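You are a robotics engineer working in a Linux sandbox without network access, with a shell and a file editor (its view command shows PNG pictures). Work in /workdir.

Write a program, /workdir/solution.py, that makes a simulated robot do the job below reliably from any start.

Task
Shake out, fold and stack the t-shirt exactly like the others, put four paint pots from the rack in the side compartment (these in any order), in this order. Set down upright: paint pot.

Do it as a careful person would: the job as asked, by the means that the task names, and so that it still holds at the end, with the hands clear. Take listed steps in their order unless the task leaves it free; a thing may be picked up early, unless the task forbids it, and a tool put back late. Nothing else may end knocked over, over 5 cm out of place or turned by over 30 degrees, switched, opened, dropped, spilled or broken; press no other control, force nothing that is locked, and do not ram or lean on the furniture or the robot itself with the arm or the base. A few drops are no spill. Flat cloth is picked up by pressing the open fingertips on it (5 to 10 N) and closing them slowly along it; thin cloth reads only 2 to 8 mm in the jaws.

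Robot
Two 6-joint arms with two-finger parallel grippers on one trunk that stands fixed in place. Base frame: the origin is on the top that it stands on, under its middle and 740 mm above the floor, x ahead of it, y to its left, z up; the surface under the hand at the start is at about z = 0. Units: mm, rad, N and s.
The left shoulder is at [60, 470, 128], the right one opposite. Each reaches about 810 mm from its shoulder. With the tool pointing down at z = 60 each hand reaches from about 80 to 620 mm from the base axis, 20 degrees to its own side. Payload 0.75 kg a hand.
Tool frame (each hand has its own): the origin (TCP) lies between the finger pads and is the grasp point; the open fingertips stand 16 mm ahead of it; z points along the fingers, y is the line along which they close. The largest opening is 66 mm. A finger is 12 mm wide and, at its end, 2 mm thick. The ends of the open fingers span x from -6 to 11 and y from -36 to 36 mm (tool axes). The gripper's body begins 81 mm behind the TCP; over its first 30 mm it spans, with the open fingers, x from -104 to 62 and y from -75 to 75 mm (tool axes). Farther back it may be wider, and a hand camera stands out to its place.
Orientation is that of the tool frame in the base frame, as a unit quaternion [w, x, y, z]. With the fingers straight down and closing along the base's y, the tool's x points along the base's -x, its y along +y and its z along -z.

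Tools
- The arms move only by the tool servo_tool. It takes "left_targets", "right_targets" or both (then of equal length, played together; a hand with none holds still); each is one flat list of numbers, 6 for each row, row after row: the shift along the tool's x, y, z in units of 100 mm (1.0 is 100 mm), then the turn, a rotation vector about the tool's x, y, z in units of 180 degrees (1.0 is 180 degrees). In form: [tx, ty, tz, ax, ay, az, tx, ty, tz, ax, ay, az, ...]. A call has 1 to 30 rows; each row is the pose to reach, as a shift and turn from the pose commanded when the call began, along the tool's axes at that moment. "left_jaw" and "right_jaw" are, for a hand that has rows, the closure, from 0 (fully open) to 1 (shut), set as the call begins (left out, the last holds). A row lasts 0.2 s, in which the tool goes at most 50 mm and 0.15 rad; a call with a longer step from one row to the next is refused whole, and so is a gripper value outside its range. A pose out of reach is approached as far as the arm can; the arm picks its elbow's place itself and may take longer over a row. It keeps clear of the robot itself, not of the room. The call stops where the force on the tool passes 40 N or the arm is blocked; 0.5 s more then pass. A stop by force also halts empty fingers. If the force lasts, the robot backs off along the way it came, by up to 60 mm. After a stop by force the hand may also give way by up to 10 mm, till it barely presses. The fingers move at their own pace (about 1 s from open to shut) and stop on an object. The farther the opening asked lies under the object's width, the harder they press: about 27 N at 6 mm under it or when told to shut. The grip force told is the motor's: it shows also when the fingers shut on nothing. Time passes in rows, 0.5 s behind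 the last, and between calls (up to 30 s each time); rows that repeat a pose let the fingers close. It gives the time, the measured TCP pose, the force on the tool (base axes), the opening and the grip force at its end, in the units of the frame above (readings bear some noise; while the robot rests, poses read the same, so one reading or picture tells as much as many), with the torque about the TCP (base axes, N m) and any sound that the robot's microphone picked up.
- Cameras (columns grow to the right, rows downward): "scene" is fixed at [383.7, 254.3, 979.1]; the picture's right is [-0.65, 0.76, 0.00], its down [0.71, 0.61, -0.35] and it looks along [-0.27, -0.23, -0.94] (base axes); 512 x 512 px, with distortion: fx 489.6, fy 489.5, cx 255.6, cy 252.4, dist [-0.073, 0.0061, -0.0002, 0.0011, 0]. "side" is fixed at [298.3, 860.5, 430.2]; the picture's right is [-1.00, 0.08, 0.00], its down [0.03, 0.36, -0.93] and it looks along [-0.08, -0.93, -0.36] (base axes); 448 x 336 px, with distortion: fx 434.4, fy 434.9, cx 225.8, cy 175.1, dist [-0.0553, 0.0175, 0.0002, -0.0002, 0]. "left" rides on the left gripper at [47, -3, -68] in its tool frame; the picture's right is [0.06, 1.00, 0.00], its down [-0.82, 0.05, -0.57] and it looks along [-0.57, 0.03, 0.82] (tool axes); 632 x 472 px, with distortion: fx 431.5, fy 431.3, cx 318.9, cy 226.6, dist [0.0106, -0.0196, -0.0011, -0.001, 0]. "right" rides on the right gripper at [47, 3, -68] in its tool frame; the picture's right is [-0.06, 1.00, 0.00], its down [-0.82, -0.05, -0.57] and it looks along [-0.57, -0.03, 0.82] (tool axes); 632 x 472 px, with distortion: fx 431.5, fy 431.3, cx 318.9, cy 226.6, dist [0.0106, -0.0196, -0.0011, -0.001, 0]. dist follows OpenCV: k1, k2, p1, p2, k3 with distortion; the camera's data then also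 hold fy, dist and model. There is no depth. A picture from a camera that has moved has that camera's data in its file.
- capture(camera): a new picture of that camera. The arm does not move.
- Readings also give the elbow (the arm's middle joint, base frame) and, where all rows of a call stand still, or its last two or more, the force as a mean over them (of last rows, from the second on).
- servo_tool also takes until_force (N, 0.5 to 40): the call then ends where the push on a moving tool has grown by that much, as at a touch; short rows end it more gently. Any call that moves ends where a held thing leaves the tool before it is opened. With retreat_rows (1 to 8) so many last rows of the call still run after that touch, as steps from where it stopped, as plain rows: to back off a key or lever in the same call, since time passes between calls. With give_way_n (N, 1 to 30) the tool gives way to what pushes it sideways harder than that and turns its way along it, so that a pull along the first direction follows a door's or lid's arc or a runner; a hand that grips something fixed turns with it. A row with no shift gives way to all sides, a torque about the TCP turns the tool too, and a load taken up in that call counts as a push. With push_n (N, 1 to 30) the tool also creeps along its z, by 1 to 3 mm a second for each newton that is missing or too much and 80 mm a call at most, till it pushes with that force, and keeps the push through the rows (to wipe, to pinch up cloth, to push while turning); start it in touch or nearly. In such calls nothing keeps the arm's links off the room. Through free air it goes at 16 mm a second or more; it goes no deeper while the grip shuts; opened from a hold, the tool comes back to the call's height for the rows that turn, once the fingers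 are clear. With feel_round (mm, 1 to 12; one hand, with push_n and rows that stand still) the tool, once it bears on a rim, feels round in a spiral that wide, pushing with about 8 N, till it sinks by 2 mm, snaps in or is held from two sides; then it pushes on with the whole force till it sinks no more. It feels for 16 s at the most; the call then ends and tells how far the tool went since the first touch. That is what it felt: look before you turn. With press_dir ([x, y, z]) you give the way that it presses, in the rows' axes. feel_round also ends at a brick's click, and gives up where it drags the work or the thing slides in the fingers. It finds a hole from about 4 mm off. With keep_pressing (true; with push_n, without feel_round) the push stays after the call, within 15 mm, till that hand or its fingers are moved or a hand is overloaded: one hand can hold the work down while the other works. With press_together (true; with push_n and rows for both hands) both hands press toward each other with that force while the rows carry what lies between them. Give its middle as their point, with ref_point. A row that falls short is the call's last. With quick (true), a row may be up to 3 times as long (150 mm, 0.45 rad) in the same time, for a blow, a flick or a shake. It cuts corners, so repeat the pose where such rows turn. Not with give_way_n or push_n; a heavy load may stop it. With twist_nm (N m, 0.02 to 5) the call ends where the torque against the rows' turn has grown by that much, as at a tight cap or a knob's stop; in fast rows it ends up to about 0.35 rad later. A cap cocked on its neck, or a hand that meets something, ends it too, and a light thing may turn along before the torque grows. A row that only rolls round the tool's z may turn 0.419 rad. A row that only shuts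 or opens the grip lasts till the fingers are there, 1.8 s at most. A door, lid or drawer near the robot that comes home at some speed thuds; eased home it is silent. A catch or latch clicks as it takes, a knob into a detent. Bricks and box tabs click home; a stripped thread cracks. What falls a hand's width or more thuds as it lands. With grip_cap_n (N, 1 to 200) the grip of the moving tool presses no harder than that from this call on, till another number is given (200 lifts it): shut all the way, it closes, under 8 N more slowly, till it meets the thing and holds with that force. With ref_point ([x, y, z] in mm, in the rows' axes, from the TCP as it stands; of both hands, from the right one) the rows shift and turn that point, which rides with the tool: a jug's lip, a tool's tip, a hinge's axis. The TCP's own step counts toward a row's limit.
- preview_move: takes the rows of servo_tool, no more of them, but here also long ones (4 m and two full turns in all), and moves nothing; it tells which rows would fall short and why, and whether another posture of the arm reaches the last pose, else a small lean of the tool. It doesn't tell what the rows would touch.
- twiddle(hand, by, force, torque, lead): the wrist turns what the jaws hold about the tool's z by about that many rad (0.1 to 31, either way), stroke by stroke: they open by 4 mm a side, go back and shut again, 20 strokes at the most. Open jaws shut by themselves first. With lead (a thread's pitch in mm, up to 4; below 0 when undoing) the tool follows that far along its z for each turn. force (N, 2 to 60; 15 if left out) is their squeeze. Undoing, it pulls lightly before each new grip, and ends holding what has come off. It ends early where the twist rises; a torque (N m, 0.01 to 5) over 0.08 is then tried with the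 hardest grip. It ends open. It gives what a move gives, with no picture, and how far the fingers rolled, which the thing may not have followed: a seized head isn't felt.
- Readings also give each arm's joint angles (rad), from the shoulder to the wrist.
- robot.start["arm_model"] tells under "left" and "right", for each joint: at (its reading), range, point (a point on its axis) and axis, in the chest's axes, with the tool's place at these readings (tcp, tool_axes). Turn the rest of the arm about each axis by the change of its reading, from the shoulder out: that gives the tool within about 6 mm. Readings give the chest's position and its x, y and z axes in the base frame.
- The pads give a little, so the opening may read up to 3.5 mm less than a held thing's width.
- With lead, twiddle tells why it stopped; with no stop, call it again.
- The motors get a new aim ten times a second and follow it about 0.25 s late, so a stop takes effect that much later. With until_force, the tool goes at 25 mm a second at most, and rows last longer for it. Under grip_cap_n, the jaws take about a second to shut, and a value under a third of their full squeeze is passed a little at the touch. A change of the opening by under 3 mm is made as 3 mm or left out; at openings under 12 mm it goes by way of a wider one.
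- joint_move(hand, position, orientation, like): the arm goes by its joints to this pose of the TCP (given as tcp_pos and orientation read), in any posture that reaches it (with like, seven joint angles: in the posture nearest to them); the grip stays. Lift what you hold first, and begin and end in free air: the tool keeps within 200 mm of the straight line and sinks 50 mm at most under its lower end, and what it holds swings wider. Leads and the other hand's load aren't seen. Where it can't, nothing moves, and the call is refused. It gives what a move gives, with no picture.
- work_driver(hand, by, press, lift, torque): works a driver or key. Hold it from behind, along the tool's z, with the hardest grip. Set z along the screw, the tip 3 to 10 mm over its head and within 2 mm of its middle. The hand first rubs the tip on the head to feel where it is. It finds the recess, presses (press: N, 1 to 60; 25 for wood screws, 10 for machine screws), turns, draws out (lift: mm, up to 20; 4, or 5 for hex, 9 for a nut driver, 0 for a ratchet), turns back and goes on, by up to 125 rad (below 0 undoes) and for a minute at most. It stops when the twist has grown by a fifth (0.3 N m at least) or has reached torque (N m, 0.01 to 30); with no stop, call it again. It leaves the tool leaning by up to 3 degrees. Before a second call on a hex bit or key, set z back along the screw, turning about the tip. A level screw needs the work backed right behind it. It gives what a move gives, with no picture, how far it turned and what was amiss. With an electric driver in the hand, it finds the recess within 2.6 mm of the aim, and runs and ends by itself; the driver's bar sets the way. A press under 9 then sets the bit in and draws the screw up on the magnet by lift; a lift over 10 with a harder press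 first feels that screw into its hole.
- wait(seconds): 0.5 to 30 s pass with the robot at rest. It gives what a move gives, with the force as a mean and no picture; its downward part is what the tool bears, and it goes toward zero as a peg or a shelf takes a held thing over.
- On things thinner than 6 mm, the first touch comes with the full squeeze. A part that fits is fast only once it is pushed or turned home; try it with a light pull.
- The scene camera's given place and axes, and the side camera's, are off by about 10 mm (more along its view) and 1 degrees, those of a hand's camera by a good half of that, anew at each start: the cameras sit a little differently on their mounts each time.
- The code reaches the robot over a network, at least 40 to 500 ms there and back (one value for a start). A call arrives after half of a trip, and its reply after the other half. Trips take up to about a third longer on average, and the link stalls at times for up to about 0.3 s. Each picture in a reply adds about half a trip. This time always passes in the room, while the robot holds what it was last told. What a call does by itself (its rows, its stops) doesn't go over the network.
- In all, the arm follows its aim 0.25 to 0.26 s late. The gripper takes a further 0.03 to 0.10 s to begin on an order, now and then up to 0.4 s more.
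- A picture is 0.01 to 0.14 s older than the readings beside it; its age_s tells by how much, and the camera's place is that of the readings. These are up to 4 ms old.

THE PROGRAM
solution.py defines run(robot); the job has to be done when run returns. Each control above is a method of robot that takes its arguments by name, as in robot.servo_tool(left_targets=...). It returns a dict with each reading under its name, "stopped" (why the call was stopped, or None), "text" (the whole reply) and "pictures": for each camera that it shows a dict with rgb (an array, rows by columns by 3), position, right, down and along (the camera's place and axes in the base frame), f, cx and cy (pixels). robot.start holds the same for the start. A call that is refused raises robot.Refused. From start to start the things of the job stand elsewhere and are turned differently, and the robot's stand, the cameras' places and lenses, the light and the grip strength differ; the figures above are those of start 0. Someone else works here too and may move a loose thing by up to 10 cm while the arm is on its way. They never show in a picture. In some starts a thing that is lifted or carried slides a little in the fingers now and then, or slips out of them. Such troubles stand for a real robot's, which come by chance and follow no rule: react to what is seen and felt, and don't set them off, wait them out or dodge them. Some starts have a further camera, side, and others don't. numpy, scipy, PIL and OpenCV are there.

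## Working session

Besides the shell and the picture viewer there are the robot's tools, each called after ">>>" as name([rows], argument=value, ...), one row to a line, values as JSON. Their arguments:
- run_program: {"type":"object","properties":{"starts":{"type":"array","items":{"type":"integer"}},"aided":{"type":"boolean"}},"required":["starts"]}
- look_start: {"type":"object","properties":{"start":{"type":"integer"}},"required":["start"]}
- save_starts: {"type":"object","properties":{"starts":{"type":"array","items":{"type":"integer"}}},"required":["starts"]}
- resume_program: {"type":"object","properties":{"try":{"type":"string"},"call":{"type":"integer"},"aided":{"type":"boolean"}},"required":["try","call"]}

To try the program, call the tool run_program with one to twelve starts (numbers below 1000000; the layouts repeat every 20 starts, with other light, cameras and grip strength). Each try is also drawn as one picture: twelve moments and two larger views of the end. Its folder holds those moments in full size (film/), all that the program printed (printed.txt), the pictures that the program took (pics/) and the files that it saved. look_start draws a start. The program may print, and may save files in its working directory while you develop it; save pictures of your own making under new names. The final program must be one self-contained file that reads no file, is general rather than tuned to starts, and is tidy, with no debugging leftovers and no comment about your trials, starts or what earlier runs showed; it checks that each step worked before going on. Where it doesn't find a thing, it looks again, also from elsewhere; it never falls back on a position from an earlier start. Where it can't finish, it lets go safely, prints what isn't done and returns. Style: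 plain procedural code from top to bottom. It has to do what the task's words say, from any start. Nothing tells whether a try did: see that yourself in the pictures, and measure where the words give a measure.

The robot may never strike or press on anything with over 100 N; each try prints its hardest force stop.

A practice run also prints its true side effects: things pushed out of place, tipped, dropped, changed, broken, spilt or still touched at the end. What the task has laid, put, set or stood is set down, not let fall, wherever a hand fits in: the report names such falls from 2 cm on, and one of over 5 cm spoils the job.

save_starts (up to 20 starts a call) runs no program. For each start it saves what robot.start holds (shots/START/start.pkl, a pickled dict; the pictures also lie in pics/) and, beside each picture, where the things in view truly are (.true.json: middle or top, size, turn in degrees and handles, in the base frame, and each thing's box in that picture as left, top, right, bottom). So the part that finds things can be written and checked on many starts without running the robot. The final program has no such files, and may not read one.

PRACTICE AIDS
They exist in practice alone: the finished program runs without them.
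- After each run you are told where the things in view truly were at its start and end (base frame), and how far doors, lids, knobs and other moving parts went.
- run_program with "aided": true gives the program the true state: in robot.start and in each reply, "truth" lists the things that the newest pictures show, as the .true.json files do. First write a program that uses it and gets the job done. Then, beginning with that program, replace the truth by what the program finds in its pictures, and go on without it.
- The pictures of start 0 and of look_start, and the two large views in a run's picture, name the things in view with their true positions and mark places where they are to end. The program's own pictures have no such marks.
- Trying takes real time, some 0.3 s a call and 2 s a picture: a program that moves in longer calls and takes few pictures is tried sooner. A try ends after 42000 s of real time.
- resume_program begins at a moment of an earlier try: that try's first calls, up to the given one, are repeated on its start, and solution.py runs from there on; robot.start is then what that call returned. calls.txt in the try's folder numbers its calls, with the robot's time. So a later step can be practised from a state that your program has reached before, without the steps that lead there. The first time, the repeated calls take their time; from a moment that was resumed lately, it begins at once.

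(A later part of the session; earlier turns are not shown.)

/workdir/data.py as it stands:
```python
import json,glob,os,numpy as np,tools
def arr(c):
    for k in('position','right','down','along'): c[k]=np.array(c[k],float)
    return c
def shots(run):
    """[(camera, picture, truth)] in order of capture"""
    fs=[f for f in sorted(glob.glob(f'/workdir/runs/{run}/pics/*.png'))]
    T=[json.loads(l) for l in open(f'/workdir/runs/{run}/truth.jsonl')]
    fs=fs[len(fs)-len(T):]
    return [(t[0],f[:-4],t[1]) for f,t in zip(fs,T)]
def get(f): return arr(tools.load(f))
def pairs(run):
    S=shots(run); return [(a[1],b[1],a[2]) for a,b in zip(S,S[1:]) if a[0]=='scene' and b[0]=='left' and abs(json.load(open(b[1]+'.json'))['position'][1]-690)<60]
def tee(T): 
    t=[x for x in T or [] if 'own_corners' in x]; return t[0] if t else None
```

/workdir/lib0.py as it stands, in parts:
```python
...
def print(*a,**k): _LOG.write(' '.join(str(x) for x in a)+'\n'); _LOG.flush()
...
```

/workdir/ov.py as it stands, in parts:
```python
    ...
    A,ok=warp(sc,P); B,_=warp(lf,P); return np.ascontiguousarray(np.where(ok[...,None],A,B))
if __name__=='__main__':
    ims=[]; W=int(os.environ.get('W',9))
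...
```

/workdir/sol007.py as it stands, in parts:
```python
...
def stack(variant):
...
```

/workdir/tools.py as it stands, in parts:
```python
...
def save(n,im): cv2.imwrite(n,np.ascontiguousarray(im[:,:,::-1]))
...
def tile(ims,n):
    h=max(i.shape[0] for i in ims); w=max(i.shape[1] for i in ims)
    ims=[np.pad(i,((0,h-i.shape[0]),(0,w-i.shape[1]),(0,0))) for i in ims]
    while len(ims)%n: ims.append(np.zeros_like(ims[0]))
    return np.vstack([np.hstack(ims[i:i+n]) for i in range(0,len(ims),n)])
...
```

View /workdir/v/a.png

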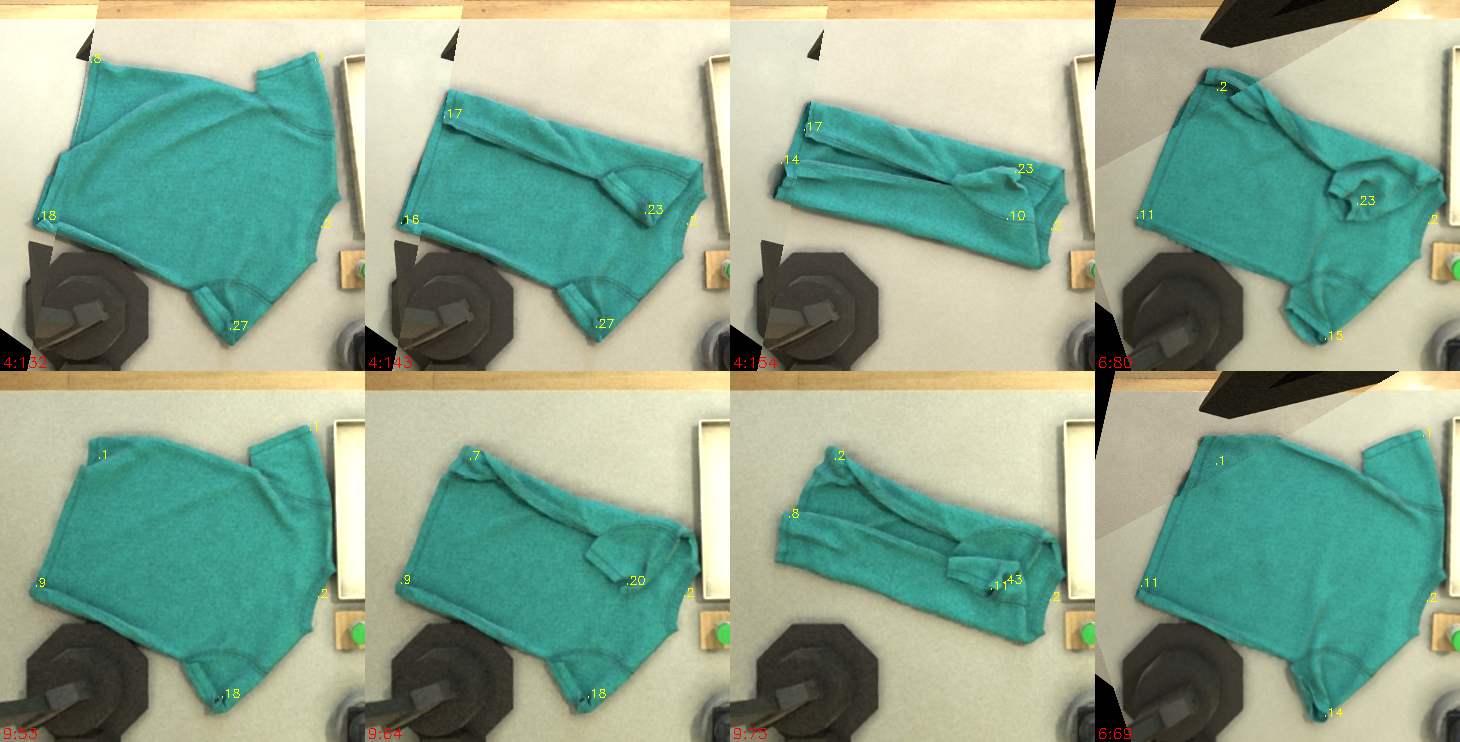

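```bash
mkdir -p /workdir/sim && cd /workdir/sim && cat > cloth.py <<'E'
"""own explicit mass-spring cloth, batched; mm and s"""
import numpy as np, cv2, scipy.sparse as sp
from scipy.spatial import Delaunay
HALF=np.array([[172,455],[176,175],[214,175],[269,83],[57,-13],[30,0]],float)
OUT=np.vstack([HALF,HALF[::-1]*[-1,1]])
def mesh(h=18,seed=0):
    B=[]
    for a,b in zip(OUT,np.roll(OUT,-1,0)):
        n=max(1,round(np.linalg.norm(b-a)/h)); B+=[a+(b-a)*k/n for k in range(n)]
    c=OUT.astype(np.float32); rng=np.random.default_rng(seed)
    I=[(x+h/2*(j%2),y) for j,y in enumerate(np.arange(-20,470,h*.866)) for x in np.arange(-16*h,16*h,h)]
    I=[p for p in np.array(I)+rng.normal(0,.06*h,(len(I),2)) if cv2.pointPolygonTest(c,(float(p[0]),float(p[1])),True)>.6*h]
    P=np.vstack([B,I]); T=Delaunay(P).simplices
    ar=lambda T:((P[T[:,1]]-P[T[:,0]])[:,0]*(P[T[:,2]]-P[T[:,0]])[:,1]-(P[T[:,1]]-P[T[:,0]])[:,1]*(P[T[:,2]]-P[T[:,0]])[:,0])/2
    T=np.array([t for t in T if cv2.pointPolygonTest(c,tuple(map(float,P[t].mean(0))),True)>1]); A=ar(T); T[A<0]=T[A<0][:,::-1]; A=abs(A)
    E={}
    for k,t in enumerate(T):
        for i in range(3): E.setdefault(tuple(sorted((t[i],t[(i+1)%3]))),[]).append((t[(i+2)%3],A[k]))
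    n=len(P); ed=np.array(list(E)); D=sp.coo_matrix((np.tile([1.,-1],len(ed)),(np.repeat(np.arange(len(ed)),2),ed.ravel())),(len(ed),n)).tocsr()
    cot=lambda u,v:u@v/abs(u[0]*v[1]-u[1]*v[0]); Q=sp.lil_matrix((n,n))
    for (i,j),o in E.items():
        if len(o)==2:
            (k,a),(l,b)=o; e0=P[j]-P[i]; e1=P[k]-P[i]; e2=P[l]-P[i]; e3=P[k]-P[j]; e4=P[l]-P[j]
            c1,c2,c3,c4=cot(e0,e1),cot(e0,e2),cot(-e0,e3),cot(-e0,e4); K=np.array([c3+c4,c1+c2,-c1-c3,-c2-c4])
            Q[np.ix_([i,j,k,l],[i,j,k,l])]+=np.outer(K,K)/(a+b)
    m=np.zeros(n); np.add.at(m,T.ravel(),np.repeat(A/3,3)); m=np.maximum(m,.55*m.max())
    return P,T,D.astype(np.float32),Q.tocsr().astype(np.float32),m.astype(np.float32)
class Cloth:
    def __init__(s,nb,h=18,seed=0,lb=10.,mu=.6,drag=1.5,c=22000.,soft=.05,dt=4e-4):
        s.P,s.T,s.D,s.Q,s.m=mesh(h,seed); s.Dt=s.D.T.tocsr(); s.n=len(s.P); s.nb=nb; s.dt=dt
        f=lambda v:(np.zeros(nb)+v).astype(np.float32)
        s.l0=np.linalg.norm(s.D@s.P,axis=1).astype(np.float32)[:,None]; s.B=f(lb)**3*9810; s.mu=f(mu); s.drag=f(drag); s.k=np.float32(c*c); s.soft=f(soft)
        s.X=np.zeros((s.n,3,nb),np.float32); s.V=s.X.copy(); s.im=(dt/s.m)[:,None,None]; s.pins=[]; s.floor=None
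    def near(s,p): return int(np.argmin(np.linalg.norm(s.P-p,axis=1)))
    def step(s,targets):
        n,nb=s.n,s.nb; X,V=s.X,s.V
        Xf=X.reshape(n,-1); e=(s.D@Xf).reshape(-1,3,nb); L=np.sqrt(np.einsum('ijk,ijk->ik',e,e)); g=1-s.l0/L
        g=np.maximum(g,g*s.soft)*s.k; e*=g[:,None]
        F=(s.Dt@e.reshape(len(e),-1)).reshape(n,3,nb); F+=(s.Q@Xf).reshape(n,3,nb)*s.B
        F*=s.im; V-=F; V[:,2]-=9810*s.dt
        s.t=getattr(s,'t',0)+1
        if s.t%5==0:
            V*=1-5*s.dt*s.drag; V-=(s.Q@V.reshape(n,-1)).reshape(n,3,nb)*(s.im*5*6e4)
        low=0 if s.floor is None else s.floor(X)
        push=np.maximum((low-X[:,2])/s.dt-V[:,2],0); V[:,2]+=push
        keep=np.maximum(0,1-s.mu*push/(np.sqrt(V[:,0]**2+V[:,1]**2)+1e-6)); V[:,0]*=keep; V[:,1]*=keep
        b=np.arange(nb)
        for idx,t in zip(s.pins,targets):
            if t is not None: V[idx,:,b]=(t-X[idx,:,b])/s.dt
        X+=V*s.dt
    def run(s,paths,T):
        """paths: per pin array (steps, nb, 3) spread over T"""
        N=int(T/s.dt)
        for i in range(N):
            ts=[]
            for p in paths:
                if p is None: ts.append(None); continue
                u=(i+1)/N*(len(p)-1); k=min(int(u),len(p)-2); ts.append(p[k]+(p[k+1]-p[k])*np.float32(u-k))
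            s.step(ts)
    def score(s):
        out=[]
        for b in range(s.nb):
            Y=s.X[:,:2,b].astype(float); w=np.ones(s.n)
            for _ in range(4):
                mp,my=w@s.P/w.sum(),w@Y/w.sum(); U,_,Vt=np.linalg.svd(((s.P-mp).T*w)@(Y-my)); R=U@Vt; d=np.linalg.norm((s.P-mp)@R+my-Y,axis=1); w=1/(1+(d/8)**2)
            P=s.P; out.append([d[(P[:,0]<0)&(P[:,1]>300)].max(),d[(abs(P[:,0])<130)&(P[:,1]<80)].max(),d[P[:,0]<-170][P[P[:,0]<-170,1]<200].max(),np.sqrt((d*d).mean()),*(my-mp@R),np.degrees(np.arctan2(R[1,1],R[1,0]))])
        return np.array(out)
    def draw(s,b,mm=3.,label=''):
        X=s.X[:,:,b]; im=np.full((int(680/mm),int(700/mm),3),210,np.uint8); px=lambda p:np.int32(np.stack([(680-p[...,1])/mm,(620-p[...,0])/mm],-1)*8)
        cv2.circle(im,tuple(map(int,px(np.array([60,470.]))//8)),int(102/mm),(70,70,70),-1); cv2.line(im,(0,int(60/mm)),(999,int(60/mm)),(150,100,0)); cv2.line(im,(int(630/mm),0),(int(630/mm),999),(150,100,0))
        tr=X[s.T]; N=np.cross(tr[:,1]-tr[:,0],tr[:,2]-tr[:,0]); N/=np.linalg.norm(N,axis=1)[:,None]+1e-9; up=np.sign(np.median(N[:,2]))
        for k in np.argsort(tr[:,:,2].mean(1)+1.5*(N[:,2]*up<0)):
            l=.45+.55*abs(N[k]@[.45,.35,.82]); cv2.fillConvexPoly(im,px(tr[k]),tuple(l*np.array((30,190,180) if N[k,2]*up>0 else (230,90,60))),shift=3)
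        cv2.putText(im,label,(2,12),0,.38,(0,0,0),1); return im
E
cat > lay1.py <<'E'
import sys,time; sys.path.insert(0,'..')
from cloth import *; from tools import tile,save
tw=lambda a:np.array([np.cos(np.radians(a)),np.sin(np.radians(a))])
def hang(c,S,H,rng):
    """cloth in the vertical plane through the hands; S,H (nb,3)"""
    for b in range(c.nb):
        ps,ph=c.P[c.pins[0][b]],c.P[c.pins[1][b]]; u=(ph-ps)/np.linalg.norm(ph-ps); w=np.array([-u[1],u[0]])
        U=H[b]-S[b]; k=np.linalg.norm(U)/np.linalg.norm(ph-ps); U=U/np.linalg.norm(U); N=np.cross(U,[0,0,1.]); N/=np.linalg.norm(N); W=np.cross(U,N)
        a,d=(c.P-ps)@u,(c.P-ps)@w; bump=sum(rng.normal(0,5)*np.sin(a/rng.uniform(30,90)+d/rng.uniform(150,600)*rng.choice([-1,1])+rng.uniform(0,6)) for _ in range(3))*np.clip(d/200,0,1)
        c.X[:,:,b]=S[b]+np.outer(a*k,U)+np.outer(d,W)+np.outer(bump,N)
if __name__=='__main__':
    nb=16; rng=np.random.default_rng(0); lb=np.repeat([6,9,12,16],4); soft=np.tile([.02,.02,.3,.3],4)
    c=Cloth(nb,lb=lb,soft=soft); print(c.n); c.pins=[np.full(nb,c.near([256,88])),np.full(nb,c.near([160,441]))]; print(c.P[c.pins[0][0]],c.P[c.pins[1][0]])
    span=np.linalg.norm(c.P[c.pins[0][0]]-c.P[c.pins[1][0]])-5
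    end=np.array([30,240.]); st=end+530*tw(-32.5); rep=lambda p:np.tile(np.float32(p),(nb,1))
    S0,H0=rep([*st,510]),rep([*(st+span*tw(57.5)),510]); S1,H1=rep([*end,26]),rep([*(end+span*tw(57.5)),26])
    hang(c,S0,H0,rng); t=time.time(); c.run([np.array([S0,S0]),np.array([H0,H0])],1.5); c.run([np.array([S0,S1]),np.array([H0,H1])],3.4); c.run([None,None],.4); print(time.time()-t)
    sc=c.score(); print(np.round(sc)); save('../v/a.png',tile([c.draw(b,label=f'{lb[b]} {soft[b]}') for b in range(nb)],8))
E
OMP_NUM_THREADS=1 python lay1.py
```

```text
646
[259.83333333  98.33333333] [153.38347979 431.8814841 ]
8.66744875907898
[[ 88.   4.   2.  12. 256.  75.  75.]
 [113.   3.   2.  16. 255.  76.  75.]
 [ 79.  69.  48.  15. 255.  78.  75.]
 [ 91.   0.  60.  12. 253.  78.  75.]
 [114.   3.  47.  11. 255.  77.  75.]
 [ 49.   5.  28.   6. 254.  74.  75.]
 [128.   1.   1.  18. 255.  78.  75.]
 [ 91.   0.  27.  11. 255.  77.  75.]
 [ 88.   3.   2.  11. 256.  76.  75.]
 [106.   3.   2.   9. 255.  76.  75.]
 [ 82.   0.  49.  11. 252.  79.  75.]
 [139.   1.   1.  17. 253.  78.  75.]
 [  7.   4.   3.   3. 255.  75.  75.]
 [ 89.   3.  64.   8. 255.  76.  75.]
 [ 79.   0.  27.   9. 252.  78.  75.]
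 [ 58.   0.  27.   8. 253.  78.  75.]]
```

View /workdir/v/a.png

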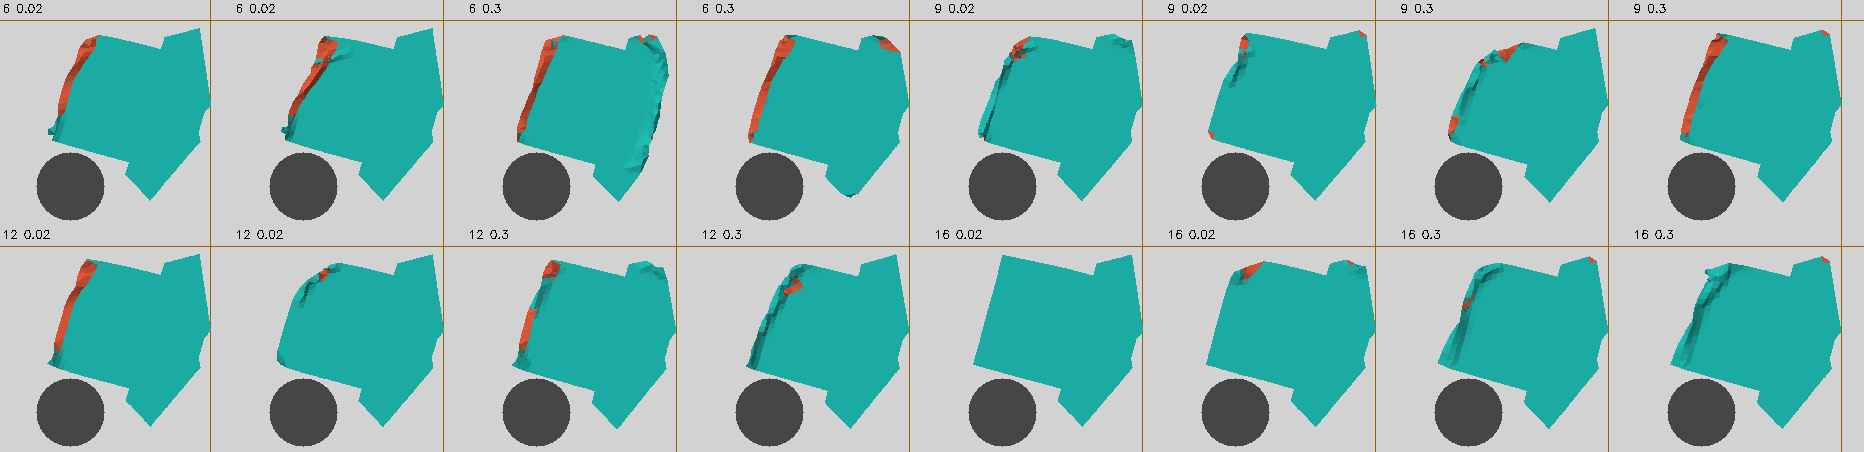

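```bash
cd /workdir/sim && cat > lay2.py <<'E'
import os; os.environ['OMP_NUM_THREADS']='1'; os.environ['OPENBLAS_NUM_THREADS']='1'
from lay1 import *
from multiprocessing import Pool
def hands(st,span):
    x,y,z,hd,tilt=st; S=np.array([x,y,z]); return S,S+span*np.r_[np.cos(np.radians(tilt))*tw(hd),-np.sin(np.radians(tilt))]
def evaluate(job):
    """job: list of (stations, dict), seed, T"""
    cases,seed,T=job; nb=len(cases); rng=np.random.default_rng(seed)
    c=Cloth(nb,seed=seed%7,lb=rng.uniform(11,17,nb),soft=.02,mu=rng.uniform(.4,.9,nb),drag=rng.uniform(.7,2.5,nb))
    c.pins=[np.array([c.near(np.array(o.get('S',[256,90]))+rng.normal(0,5,2)) for _,o in cases]),np.array([c.near(np.array([160,443])+rng.normal(0,5,2)) for _ in cases])]
    paths=[]
    for b,(sts,o) in enumerate(cases):
        span=np.linalg.norm(c.P[c.pins[0][b]]-c.P[c.pins[1][b]])+o.get('span',-5)+rng.normal(0,4); sts=np.array(sts,float); sts[:-1,4]+=rng.normal(0,2)
        fine=np.array([np.interp(np.linspace(0,len(sts)-1,61),np.arange(len(sts)),sts[:,k]) for k in range(5)]).T
        p=np.array([hands(s,span) for s in fine]); p[:,:,2]=np.maximum(p[:,:,2],20)
        d=np.r_[0,np.cumsum(np.linalg.norm(np.diff(p,axis=0),axis=2).max(1))]; u=np.minimum(1,np.arange(41)/40*T*o.get('v',210)/d[-1]) 
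        q=np.array([[np.interp(u*d[-1],d,p[:,h,k]) for k in range(3)] for h in range(2)]).transpose(2,0,1)
        q=np.concatenate([q,q[-1:],q[-1:]]); 
        for _ in range(1): q[1:-1]=(q[:-2]+2*q[1:-1]+q[2:])/4
        paths.append(q)
    p=np.float32(paths).transpose(2,1,0,3); hang(c,p[0,0],p[1,0],rng)
    c.run([p[0,:1].repeat(2,0),p[1,:1].repeat(2,0)],1.3); c.run(list(p),T*1.05); c.run([None,None],.3)
    return c.score(),[c.draw(b) for b in range(nb)]
def many(cases,reps,T=4.,seed=0):
    al=[c for c in cases for _ in range(reps)]; jobs=[(al[i:i+24],seed+i,T) for i in range(0,len(al),24)]
    with Pool(2) as p: r=p.map(evaluate,jobs)
    return np.vstack([a for a,_ in r]).reshape(len(cases),reps,-1),[i for _,b in r for i in b]
def show(names,sc):
    for n,s in zip(names,sc): print(n,'hem',np.int32(np.sort(s[:,0])),'collar',np.int32(np.sort(s[:,1])),'slv',np.int32(np.sort(s[:,2])[-3:]),'at',np.int32(np.median(s[:,4:],0)))
if __name__=='__main__':
    cases=[];names=[]; E=np.array([30,240.])
    for tilt in (0,8,15,24):
        for hd in (57,70,83):
            for dirn in (-32,-16):
                st=E+540*tw(dirn); cases.append(([(*st,530,hd,tilt),(*(E+100*tw(dirn)),120,hd*.2+57.5*.8+tilt*.7,tilt*.9),(*E,26,57.5,0)],{})); names.append(f'tilt{tilt} hd{hd} dir{dirn}')
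    sc,ims=many(cases,6); show(names,sc); save('../v/a.png',tile(ims[::6],8))
E
time python lay2.py
```

```text
tilt0 hd57 dir-32 hem [  5   6  48  82  93 103] collar [2 2 3 4 4 5] slv [25 26 43] at [259  75  74]
tilt0 hd57 dir-16 hem [  6   7   8   8  10 148] collar [ 7  8  9 10 10 11] slv [37 67 90] at [276 115  79]
tilt0 hd70 dir-32 hem [ 54  69  79  94 129 140] collar [3 3 3 4 4 5] slv [ 3  9 63] at [253  75  73]
tilt0 hd70 dir-16 hem [  6   7   9  51  74 146] collar [ 8  8  8 10 11 11] slv [36 43 53] at [282 121  80]
tilt0 hd83 dir-32 hem [ 81  94  96 100 116 119] collar [2 3 4 4 4 7] slv [ 4  4 13] at [221  72  73]
tilt0 hd83 dir-16 hem [  8  21 102 107 114 139] collar [4 5 6 6 7 9] slv [30 30 31] at [290 144  88]
tilt8 hd57 dir-32 hem [ 5  5  5  5 10 30] collar [2 2 3 3 3 5] slv [24 24 37] at [246  78  72]
tilt8 hd57 dir-16 hem [5 5 6 7 7 9] collar [ 6  6  8 10 10 11] slv [34 34 45] at [278  95  76]
tilt8 hd70 dir-32 hem [ 5  7 33 35 88 91] collar [  3   3   4   6   6 146] slv [ 5  9 53] at [229  54  69]
tilt8 hd70 dir-16 hem [  5   7   7   9  23 143] collar [ 7  7  9  9 11 11] slv [36 39 64] at [275 100  78]
tilt8 hd83 dir-32 hem [ 51  84  99 124 126 149] collar [4 4 5 7 7 7] slv [27 30 37] at [223  62  69]
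tilt8 hd83 dir-16 hem [ 5 12 13 23 28 41] collar [4 4 5 5 6 8] slv [28 31 59] at [274 119  81]
tilt15 hd57 dir-32 hem [ 4  4  5  6  8 12] collar [  4   5   5   5 121 144] slv [ 5  9 28] at [218  68  68]
tilt15 hd57 dir-16 hem [2 3 3 4 4 7] collar [ 4  5  5  5  6 41] slv [16 28 55] at [260  86  73]
tilt15 hd70 dir-32 hem [ 4  6 28 32 53 94] collar [4 4 5 6 6 7] slv [24 26 26] at [225  60  69]
tilt15 hd70 dir-16 hem [2 3 3 3 4 5] collar [  4   5   6   6   7 150] slv [ 6 27 76] at [257  83  74]
tilt15 hd83 dir-32 hem [ 29  51  54  88  95 112] collar [  4   6   6   9  39 137] slv [ 9 25 66] at [212  69  67]
tilt15 hd83 dir-16 hem [ 3  7 22 41 47 91] collar [  4   5   5   5   5 114] slv [30 54 56] at [256  91  73]
tilt24 hd57 dir-32 hem [ 7  9 10 10 13 15] collar [  7   7   9 141 147 179] slv [57 66 93] at [204  63  67]
tilt24 hd57 dir-16 hem [4 6 6 7 7 7] collar [ 59  81  83 151 154 176] slv [59 70 72] at [258  83  74]
tilt24 hd70 dir-32 hem [10 11 12 16 17 18] collar [  7 133 139 177 179 210] slv [68 98 99] at [191  69  66]
tilt24 hd70 dir-16 hem [ 6  6  7 10 13 15] collar [  5   5  82 143 178 215] slv [ 59  89 128] at [262  84  76]
tilt24 hd83 dir-32 hem [11 14 15 20 26 57] collar [ 11 119 136 146 163 170] slv [32 39 77] at [186  67  67]
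tilt24 hd83 dir-16 hem [14 16 18 18 19 22] collar [ 84 113 139 160 172 205] slv [ 53  55 101] at [257  87  75]
real	0m35.606s
user	1m0.489s
sys	0m9.748s
```

```bash
cd /workdir/sim && python - <<'E'
s=open('cloth.py').read()
s=s.replace("            s.step(ts)\n","            s.step(ts)\n            if i%100==0: X=s.X; s.box=np.maximum(getattr(s,'box',0),np.where((X[:,0]>100)&(X[:,0]<535),np.minimum(55-X[:,1],42-X[:,2]),0).max(0))\n")
s=s.replace("np.degrees(np.arctan2(R[1,1],R[1,0]))])","np.degrees(np.arctan2(R[1,1],R[1,0])),s.box[b]])")
open('cloth.py','w').write(s)
E
cat > opt.py <<'E'
from lay2 import *
import pickle
np.set_printoptions(precision=1,suppress=True,linewidth=200)
m=np.array([480,-10,530,57,6, 350,130,350,57,10, 170,215,160,62,10, 16,248,59, -3.]); sd=np.array([30,25,20,8,4, 35,25,40,8,5, 30,25,40,7,5, 10,8,2, 5.])
def case(p): return [p[0:5],p[5:10],p[10:15],(*p[15:17],26,p[17],0)],{'span':p[18]}
def limits(p):
    bad=0
    for st in case(p)[0]:
        S,H=hands(st,366); bad+=max(0,np.linalg.norm(S+[0,0,21]-[60,-470,128])-765)+max(0,np.linalg.norm(S[:2]-[60,-470])-725)+max(0,170-np.linalg.norm(H[:2]-[60,470]))+max(0,np.linalg.norm(H+[0,0,21]-[60,470,128])-765)
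    return bad+max(0,5-p[15])+4*max(0,p[18]-3)
def cost(s): return np.minimum(s[...,0],50)+np.minimum(s[...,1],60)+.4*np.minimum(s[...,2],70)+2*np.minimum(s[...,3],15)+.25*abs(s[...,4]-240)+.5*abs(s[...,5]-97)+1.5*abs(s[...,6]-75)+s[...,7]
if __name__=='__main__':
    rng=np.random.default_rng(1); C=np.diag(sd**2)
    for g in range(22):
        P=rng.multivariate_normal(m,C,400); L=np.array([limits(p) for p in P]); P=P[np.argsort(L,kind='stable')[:96]]
        sc,ims=many([case(p) for p in P],1,T=3.9,seed=1000*g); J=cost(sc[:,0])+np.array([limits(p) for p in P]); o=np.argsort(J)[:28]; w=np.log(28.5)-np.log(np.arange(1,29)); w/=w.sum()
        d=P[o]-m; m=m+w@d; C=.8*C+.17*(d.T*w)@d+.03*np.diag(sd**2)*.5
        print(g,round(np.mean(J),1),round(np.median(J),1),'bad',(sc[:,0,:3]>[20,20,35]).mean(0)*100,'box',(sc[:,0,7]>5).mean()*100,m,flush=True); pickle.dump((m,C),open('opt.pkl','wb'))
    save('../v/a.png',tile(ims[:24],8))
E
time python opt.py
```

```text
0 120.9 122.4 bad [40.6 43.8 32.3] box 92.70833333333334 [466.9   0.8 525.2  59.1   4.5 352.  127.2 359.4  55.   10.8 166.2 213.9 160.7  62.5  11.   19.3 249.2  57.6  -4.1]
1 106.8 101.1 bad [19.8 36.5 53.1] box 80.20833333333334 [455.    6.5 518.8  61.3   4.3 373.8 123.  359.3  55.4  10.3 162.9 209.4 175.5  64.5  11.9  21.9 248.1  57.8  -2.6]
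2 110.7 107.3 bad [22.9 36.5 61.5] box 76.04166666666666 [457.    5.1 510.1  62.1   2.9 370.6 126.8 348.4  51.6   9.5 168.2 204.4 196.9  66.4  10.8  22.3 245.4  58.1  -3.5]
3 93.3 85.9 bad [13.5 21.9 57.3] box 75.0 [458.6   2.7 507.   62.    2.  374.7 125.6 353.7  53.5   8.8 170.1 201.6 188.9  65.4  11.4  23.1 246.5  58.1  -4.1]
4 97.4 94.6 bad [14.6 29.2 55.2] box 71.875 [463.8   6.2 503.3  64.    0.8 361.  124.2 358.1  53.8   6.4 169.4 201.4 210.9  66.4  10.8  25.  245.6  58.1  -2.9]
5 89.3 86.8 bad [27.1 20.8 55.2] box 46.875 [464.    9.  501.2  64.6  -0.  362.8 130.3 368.9  54.5   7.3 167.2 198.7 208.7  67.   11.9  29.4 243.8  58.1  -4.4]
6 89.4 83.1 bad [18.8 27.1 59.4] box 40.625 [478.4   7.3 500.9  63.7  -0.3 377.6 127.1 381.3  54.5   7.2 179.8 203.5 219.7  64.8  10.5  26.7 243.9  57.7  -4.2]
7 85.5 73.9 bad [16.7 30.2 53.1] box 43.75 [482.2   8.7 499.2  65.3   0.8 378.4 120.4 391.2  55.2   8.2 185.1 196.9 230.6  65.    9.9  28.5 242.8  57.1  -4.2]
8 81.9 74.5 bad [19.8 17.7 36.5] box 56.25 [481.    2.3 500.5  64.5   0.2 371.1 124.6 397.1  54.6   9.7 185.1 193.2 226.6  64.7   9.8  29.4 243.3  57.5  -3.9]
9 87.3 88.9 bad [19.8 28.1 32.3] box 58.333333333333336 [485.3  -0.1 501.3  65.1  -0.8 371.3 132.3 393.5  55.5  10.4 188.  192.2 229.4  61.6   9.   28.6 244.9  58.   -3.4]
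10 79.1 71.6 bad [18.8 17.7 37.5] box 47.91666666666667 [483.7  -1.8 500.   67.7  -1.6 366.8 124.1 379.8  55.2   7.5 186.8 194.  252.   60.4   8.7  28.8 246.   58.9  -4.6]
11 77.8 74.9 bad [18.8 14.6 43.8] box 42.70833333333333 [486.9  -5.5 499.3  70.4  -1.4 352.3 132.4 383.1  56.6   8.9 192.3 188.4 260.   60.4   9.   27.2 247.2  58.7  -4. ]
12 67.7 64.2 bad [16.7  6.2 38.5] box 38.54166666666667 [491.   -7.7 498.4  66.8  -2.2 343.  140.6 384.   55.7   9.2 190.7 197.1 255.5  61.3  12.   28.2 246.4  58.6  -3.8]
13 70.3 60.3 bad [16.7 11.5 33.3] box 39.58333333333333 [485.2  -8.9 493.2  67.2  -3.4 340.8 139.9 378.1  53.9   8.6 193.5 197.6 266.5  63.1  13.4  26.  247.5  58.6  -4.4]
14 73.4 67.8 bad [13.5 14.6 32.3] box 37.5 [490.4  -9.9 496.7  66.4  -3.5 340.5 142.7 378.4  56.5   9.5 201.7 197.4 272.4  64.6  12.2  26.5 247.6  58.4  -5. ]
15 71.4 62.2 bad [19.8 11.5 32.3] box 38.54166666666667 [485.4 -10.5 497.2  65.8  -2.7 341.5 144.1 381.3  54.3   9.5 203.9 192.9 277.2  64.5  12.1  25.9 247.8  58.6  -5.2]
16 68.2 60.6 bad [18.8 10.4 32.3] box 35.41666666666667 [482.1  -6.7 490.9  65.6  -3.3 352.1 137.7 388.4  55.4  10.  204.9 197.4 268.8  66.   11.7  24.9 247.4  58.2  -4.8]
17 70.6 63.4 bad [11.5 11.5 39.6] box 39.58333333333333 [480.1  -4.9 490.7  62.9  -4.  355.1 139.  392.4  56.3  11.3 205.4 196.6 262.   67.3  12.3  23.2 248.   57.7  -4.9]
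18 67.6 61.0 bad [10.4 10.4 39.6] box 43.75 [481.2  -9.4 491.3  67.   -4.4 361.2 131.4 391.8  56.2   8.8 203.  196.  275.7  65.6  11.6  21.3 248.9  58.   -6.4]
19 63.4 52.2 bad [ 8.3  9.4 35.4] box 35.41666666666667 [483.1  -9.3 487.9  66.3  -4.3 366.3 137.  385.5  57.2   9.4 205.1 200.2 278.1  66.7  13.4  21.  248.8  58.   -6.5]
20 64.8 59.4 bad [15.6  8.3 38.5] box 35.41666666666667 [488.  -15.6 490.7  66.8  -4.2 376.  134.2 389.1  55.9   8.9 202.6 188.6 279.8  64.6  12.8  19.6 249.9  57.4  -6.3]
21 60.3 52.6 bad [10.4 10.4 29.2] box 42.70833333333333 [487.9  -8.6 490.9  66.1  -3.2 375.4 130.4 389.4  56.4   8.2 199.7 189.8 280.9  65.9  12.1  20.5 248.6  58.   -6.1]
real	5m51.616s
user	11m23.519s
sys	0m10.524s
```

```bash
cd /workdir/sim && cat > ev.py <<'E'
from opt import *
C={'opt':[(485,-10,490,66,-3),(370,135,388,56,9),(202,193,278,66,12.5),(21,249,26,58,0)],
'old':[(467,-37,510,57.5,0),(21,249,26,57.5,0)],
'old8':[(467,-37,510,57.5,8),(110,190,125,61,9),(21,249,26,57.5,0)],
'b':[(490,0,500,60,0),(400,125,400,56,10),(202,195,260,64,12),(21,249,26,58,0)],
'c':[(490,0,500,60,4),(430,110,380,56,12),(130,215,150,64,12),(21,249,26,58,0)],
'd':[(440,50,500,60,4),(490,90,300,56,10),(130,215,130,62,10),(21,249,26,58,0)],
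'e':[(440,50,500,60,4),(490,90,300,56,10),(300,170,290,62,11),(130,215,160,63,11),(21,249,26,58,0)],
}
sc,ims=many([(c,{'span':-6}) for c in C.values()],24,T=4.4)
for n,s in zip(C,sc): print(n,round(cost(s).mean()),'bad',(s[:,:3]>[20,20,35]).sum(0),'box',(s[:,7]>5).sum(),np.median(s,0))
save('../v/a.png',tile([i for k in range(len(C)) for i in ims[24*k:24*k+8]][:32]+ims[120:128],8))
E
time python ev.py
```

```text
opt 53 bad [ 0  2 10] box 8 [  5.    6.   30.5   4.6 257.6  95.3  74.9   0. ]
old 88 bad [13  0  1] box 24 [ 30.    3.1   3.2   3.8 243.1  78.4  72.8  29.5]
old8 94 bad [1 0 9] box 24 [  6.8   4.4  24.2   3.9 226.5  75.9  71.4  42. ]
b 49 bad [0 2 5] box 14 [  3.9   5.2   6.6   3.5 249.6  92.6  73.8   6.5]
c 59 bad [2 2 4] box 22 [  5.3   4.2   3.9   2.8 250.5  94.9  74.1  20.9]
d 111 bad [ 7  3 24] box 24 [  4.6   6.3  77.4   8.1 250.9  94.7  74.1  37.8]
e 99 bad [ 2  4 22] box 24 [  4.8   5.3  62.8   7.2 246.1  90.5  73.3  34.2]
real	0m38.558s
user	1m0.538s
sys	0m7.938s
```

View /workdir/v/a.png

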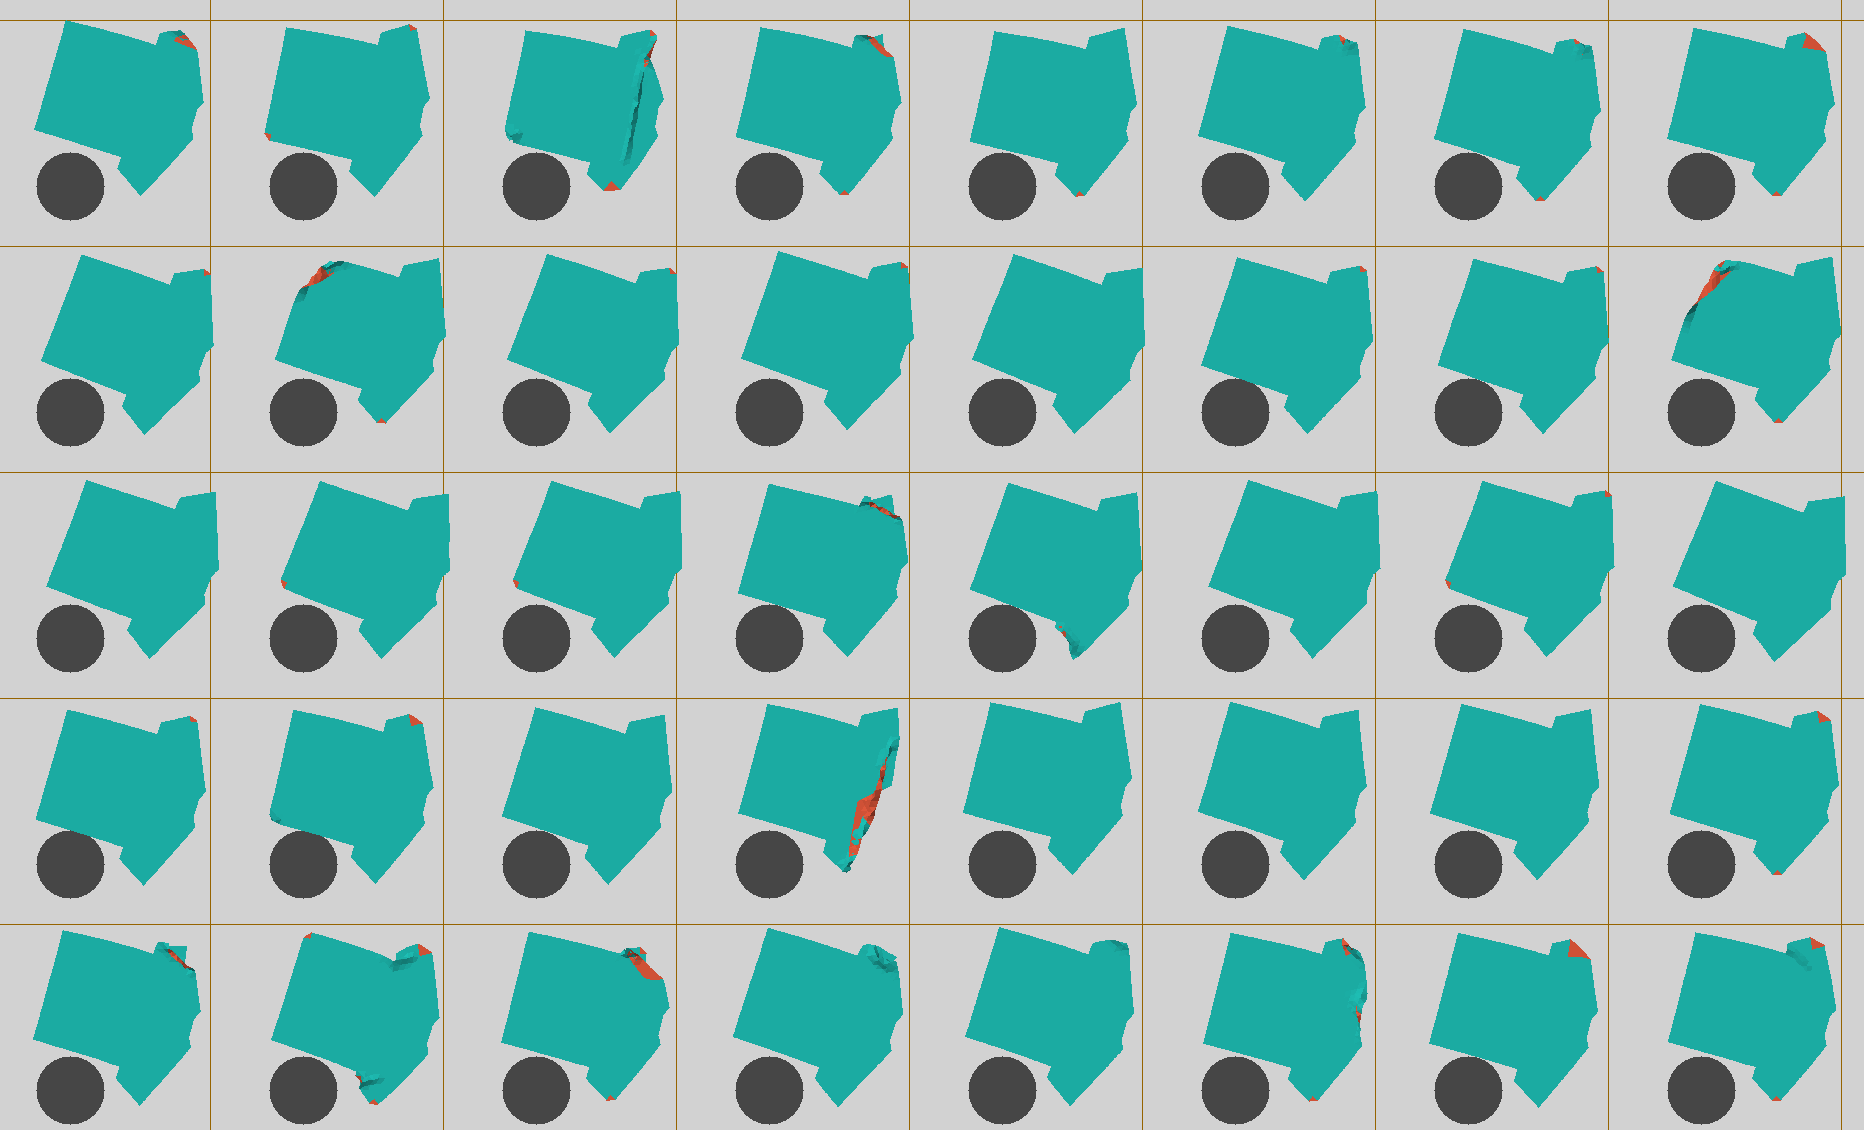

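```bash
cd /workdir; W=9 python ov.py 011 0 1 2 3 5 10
```

```text
(no output)
```

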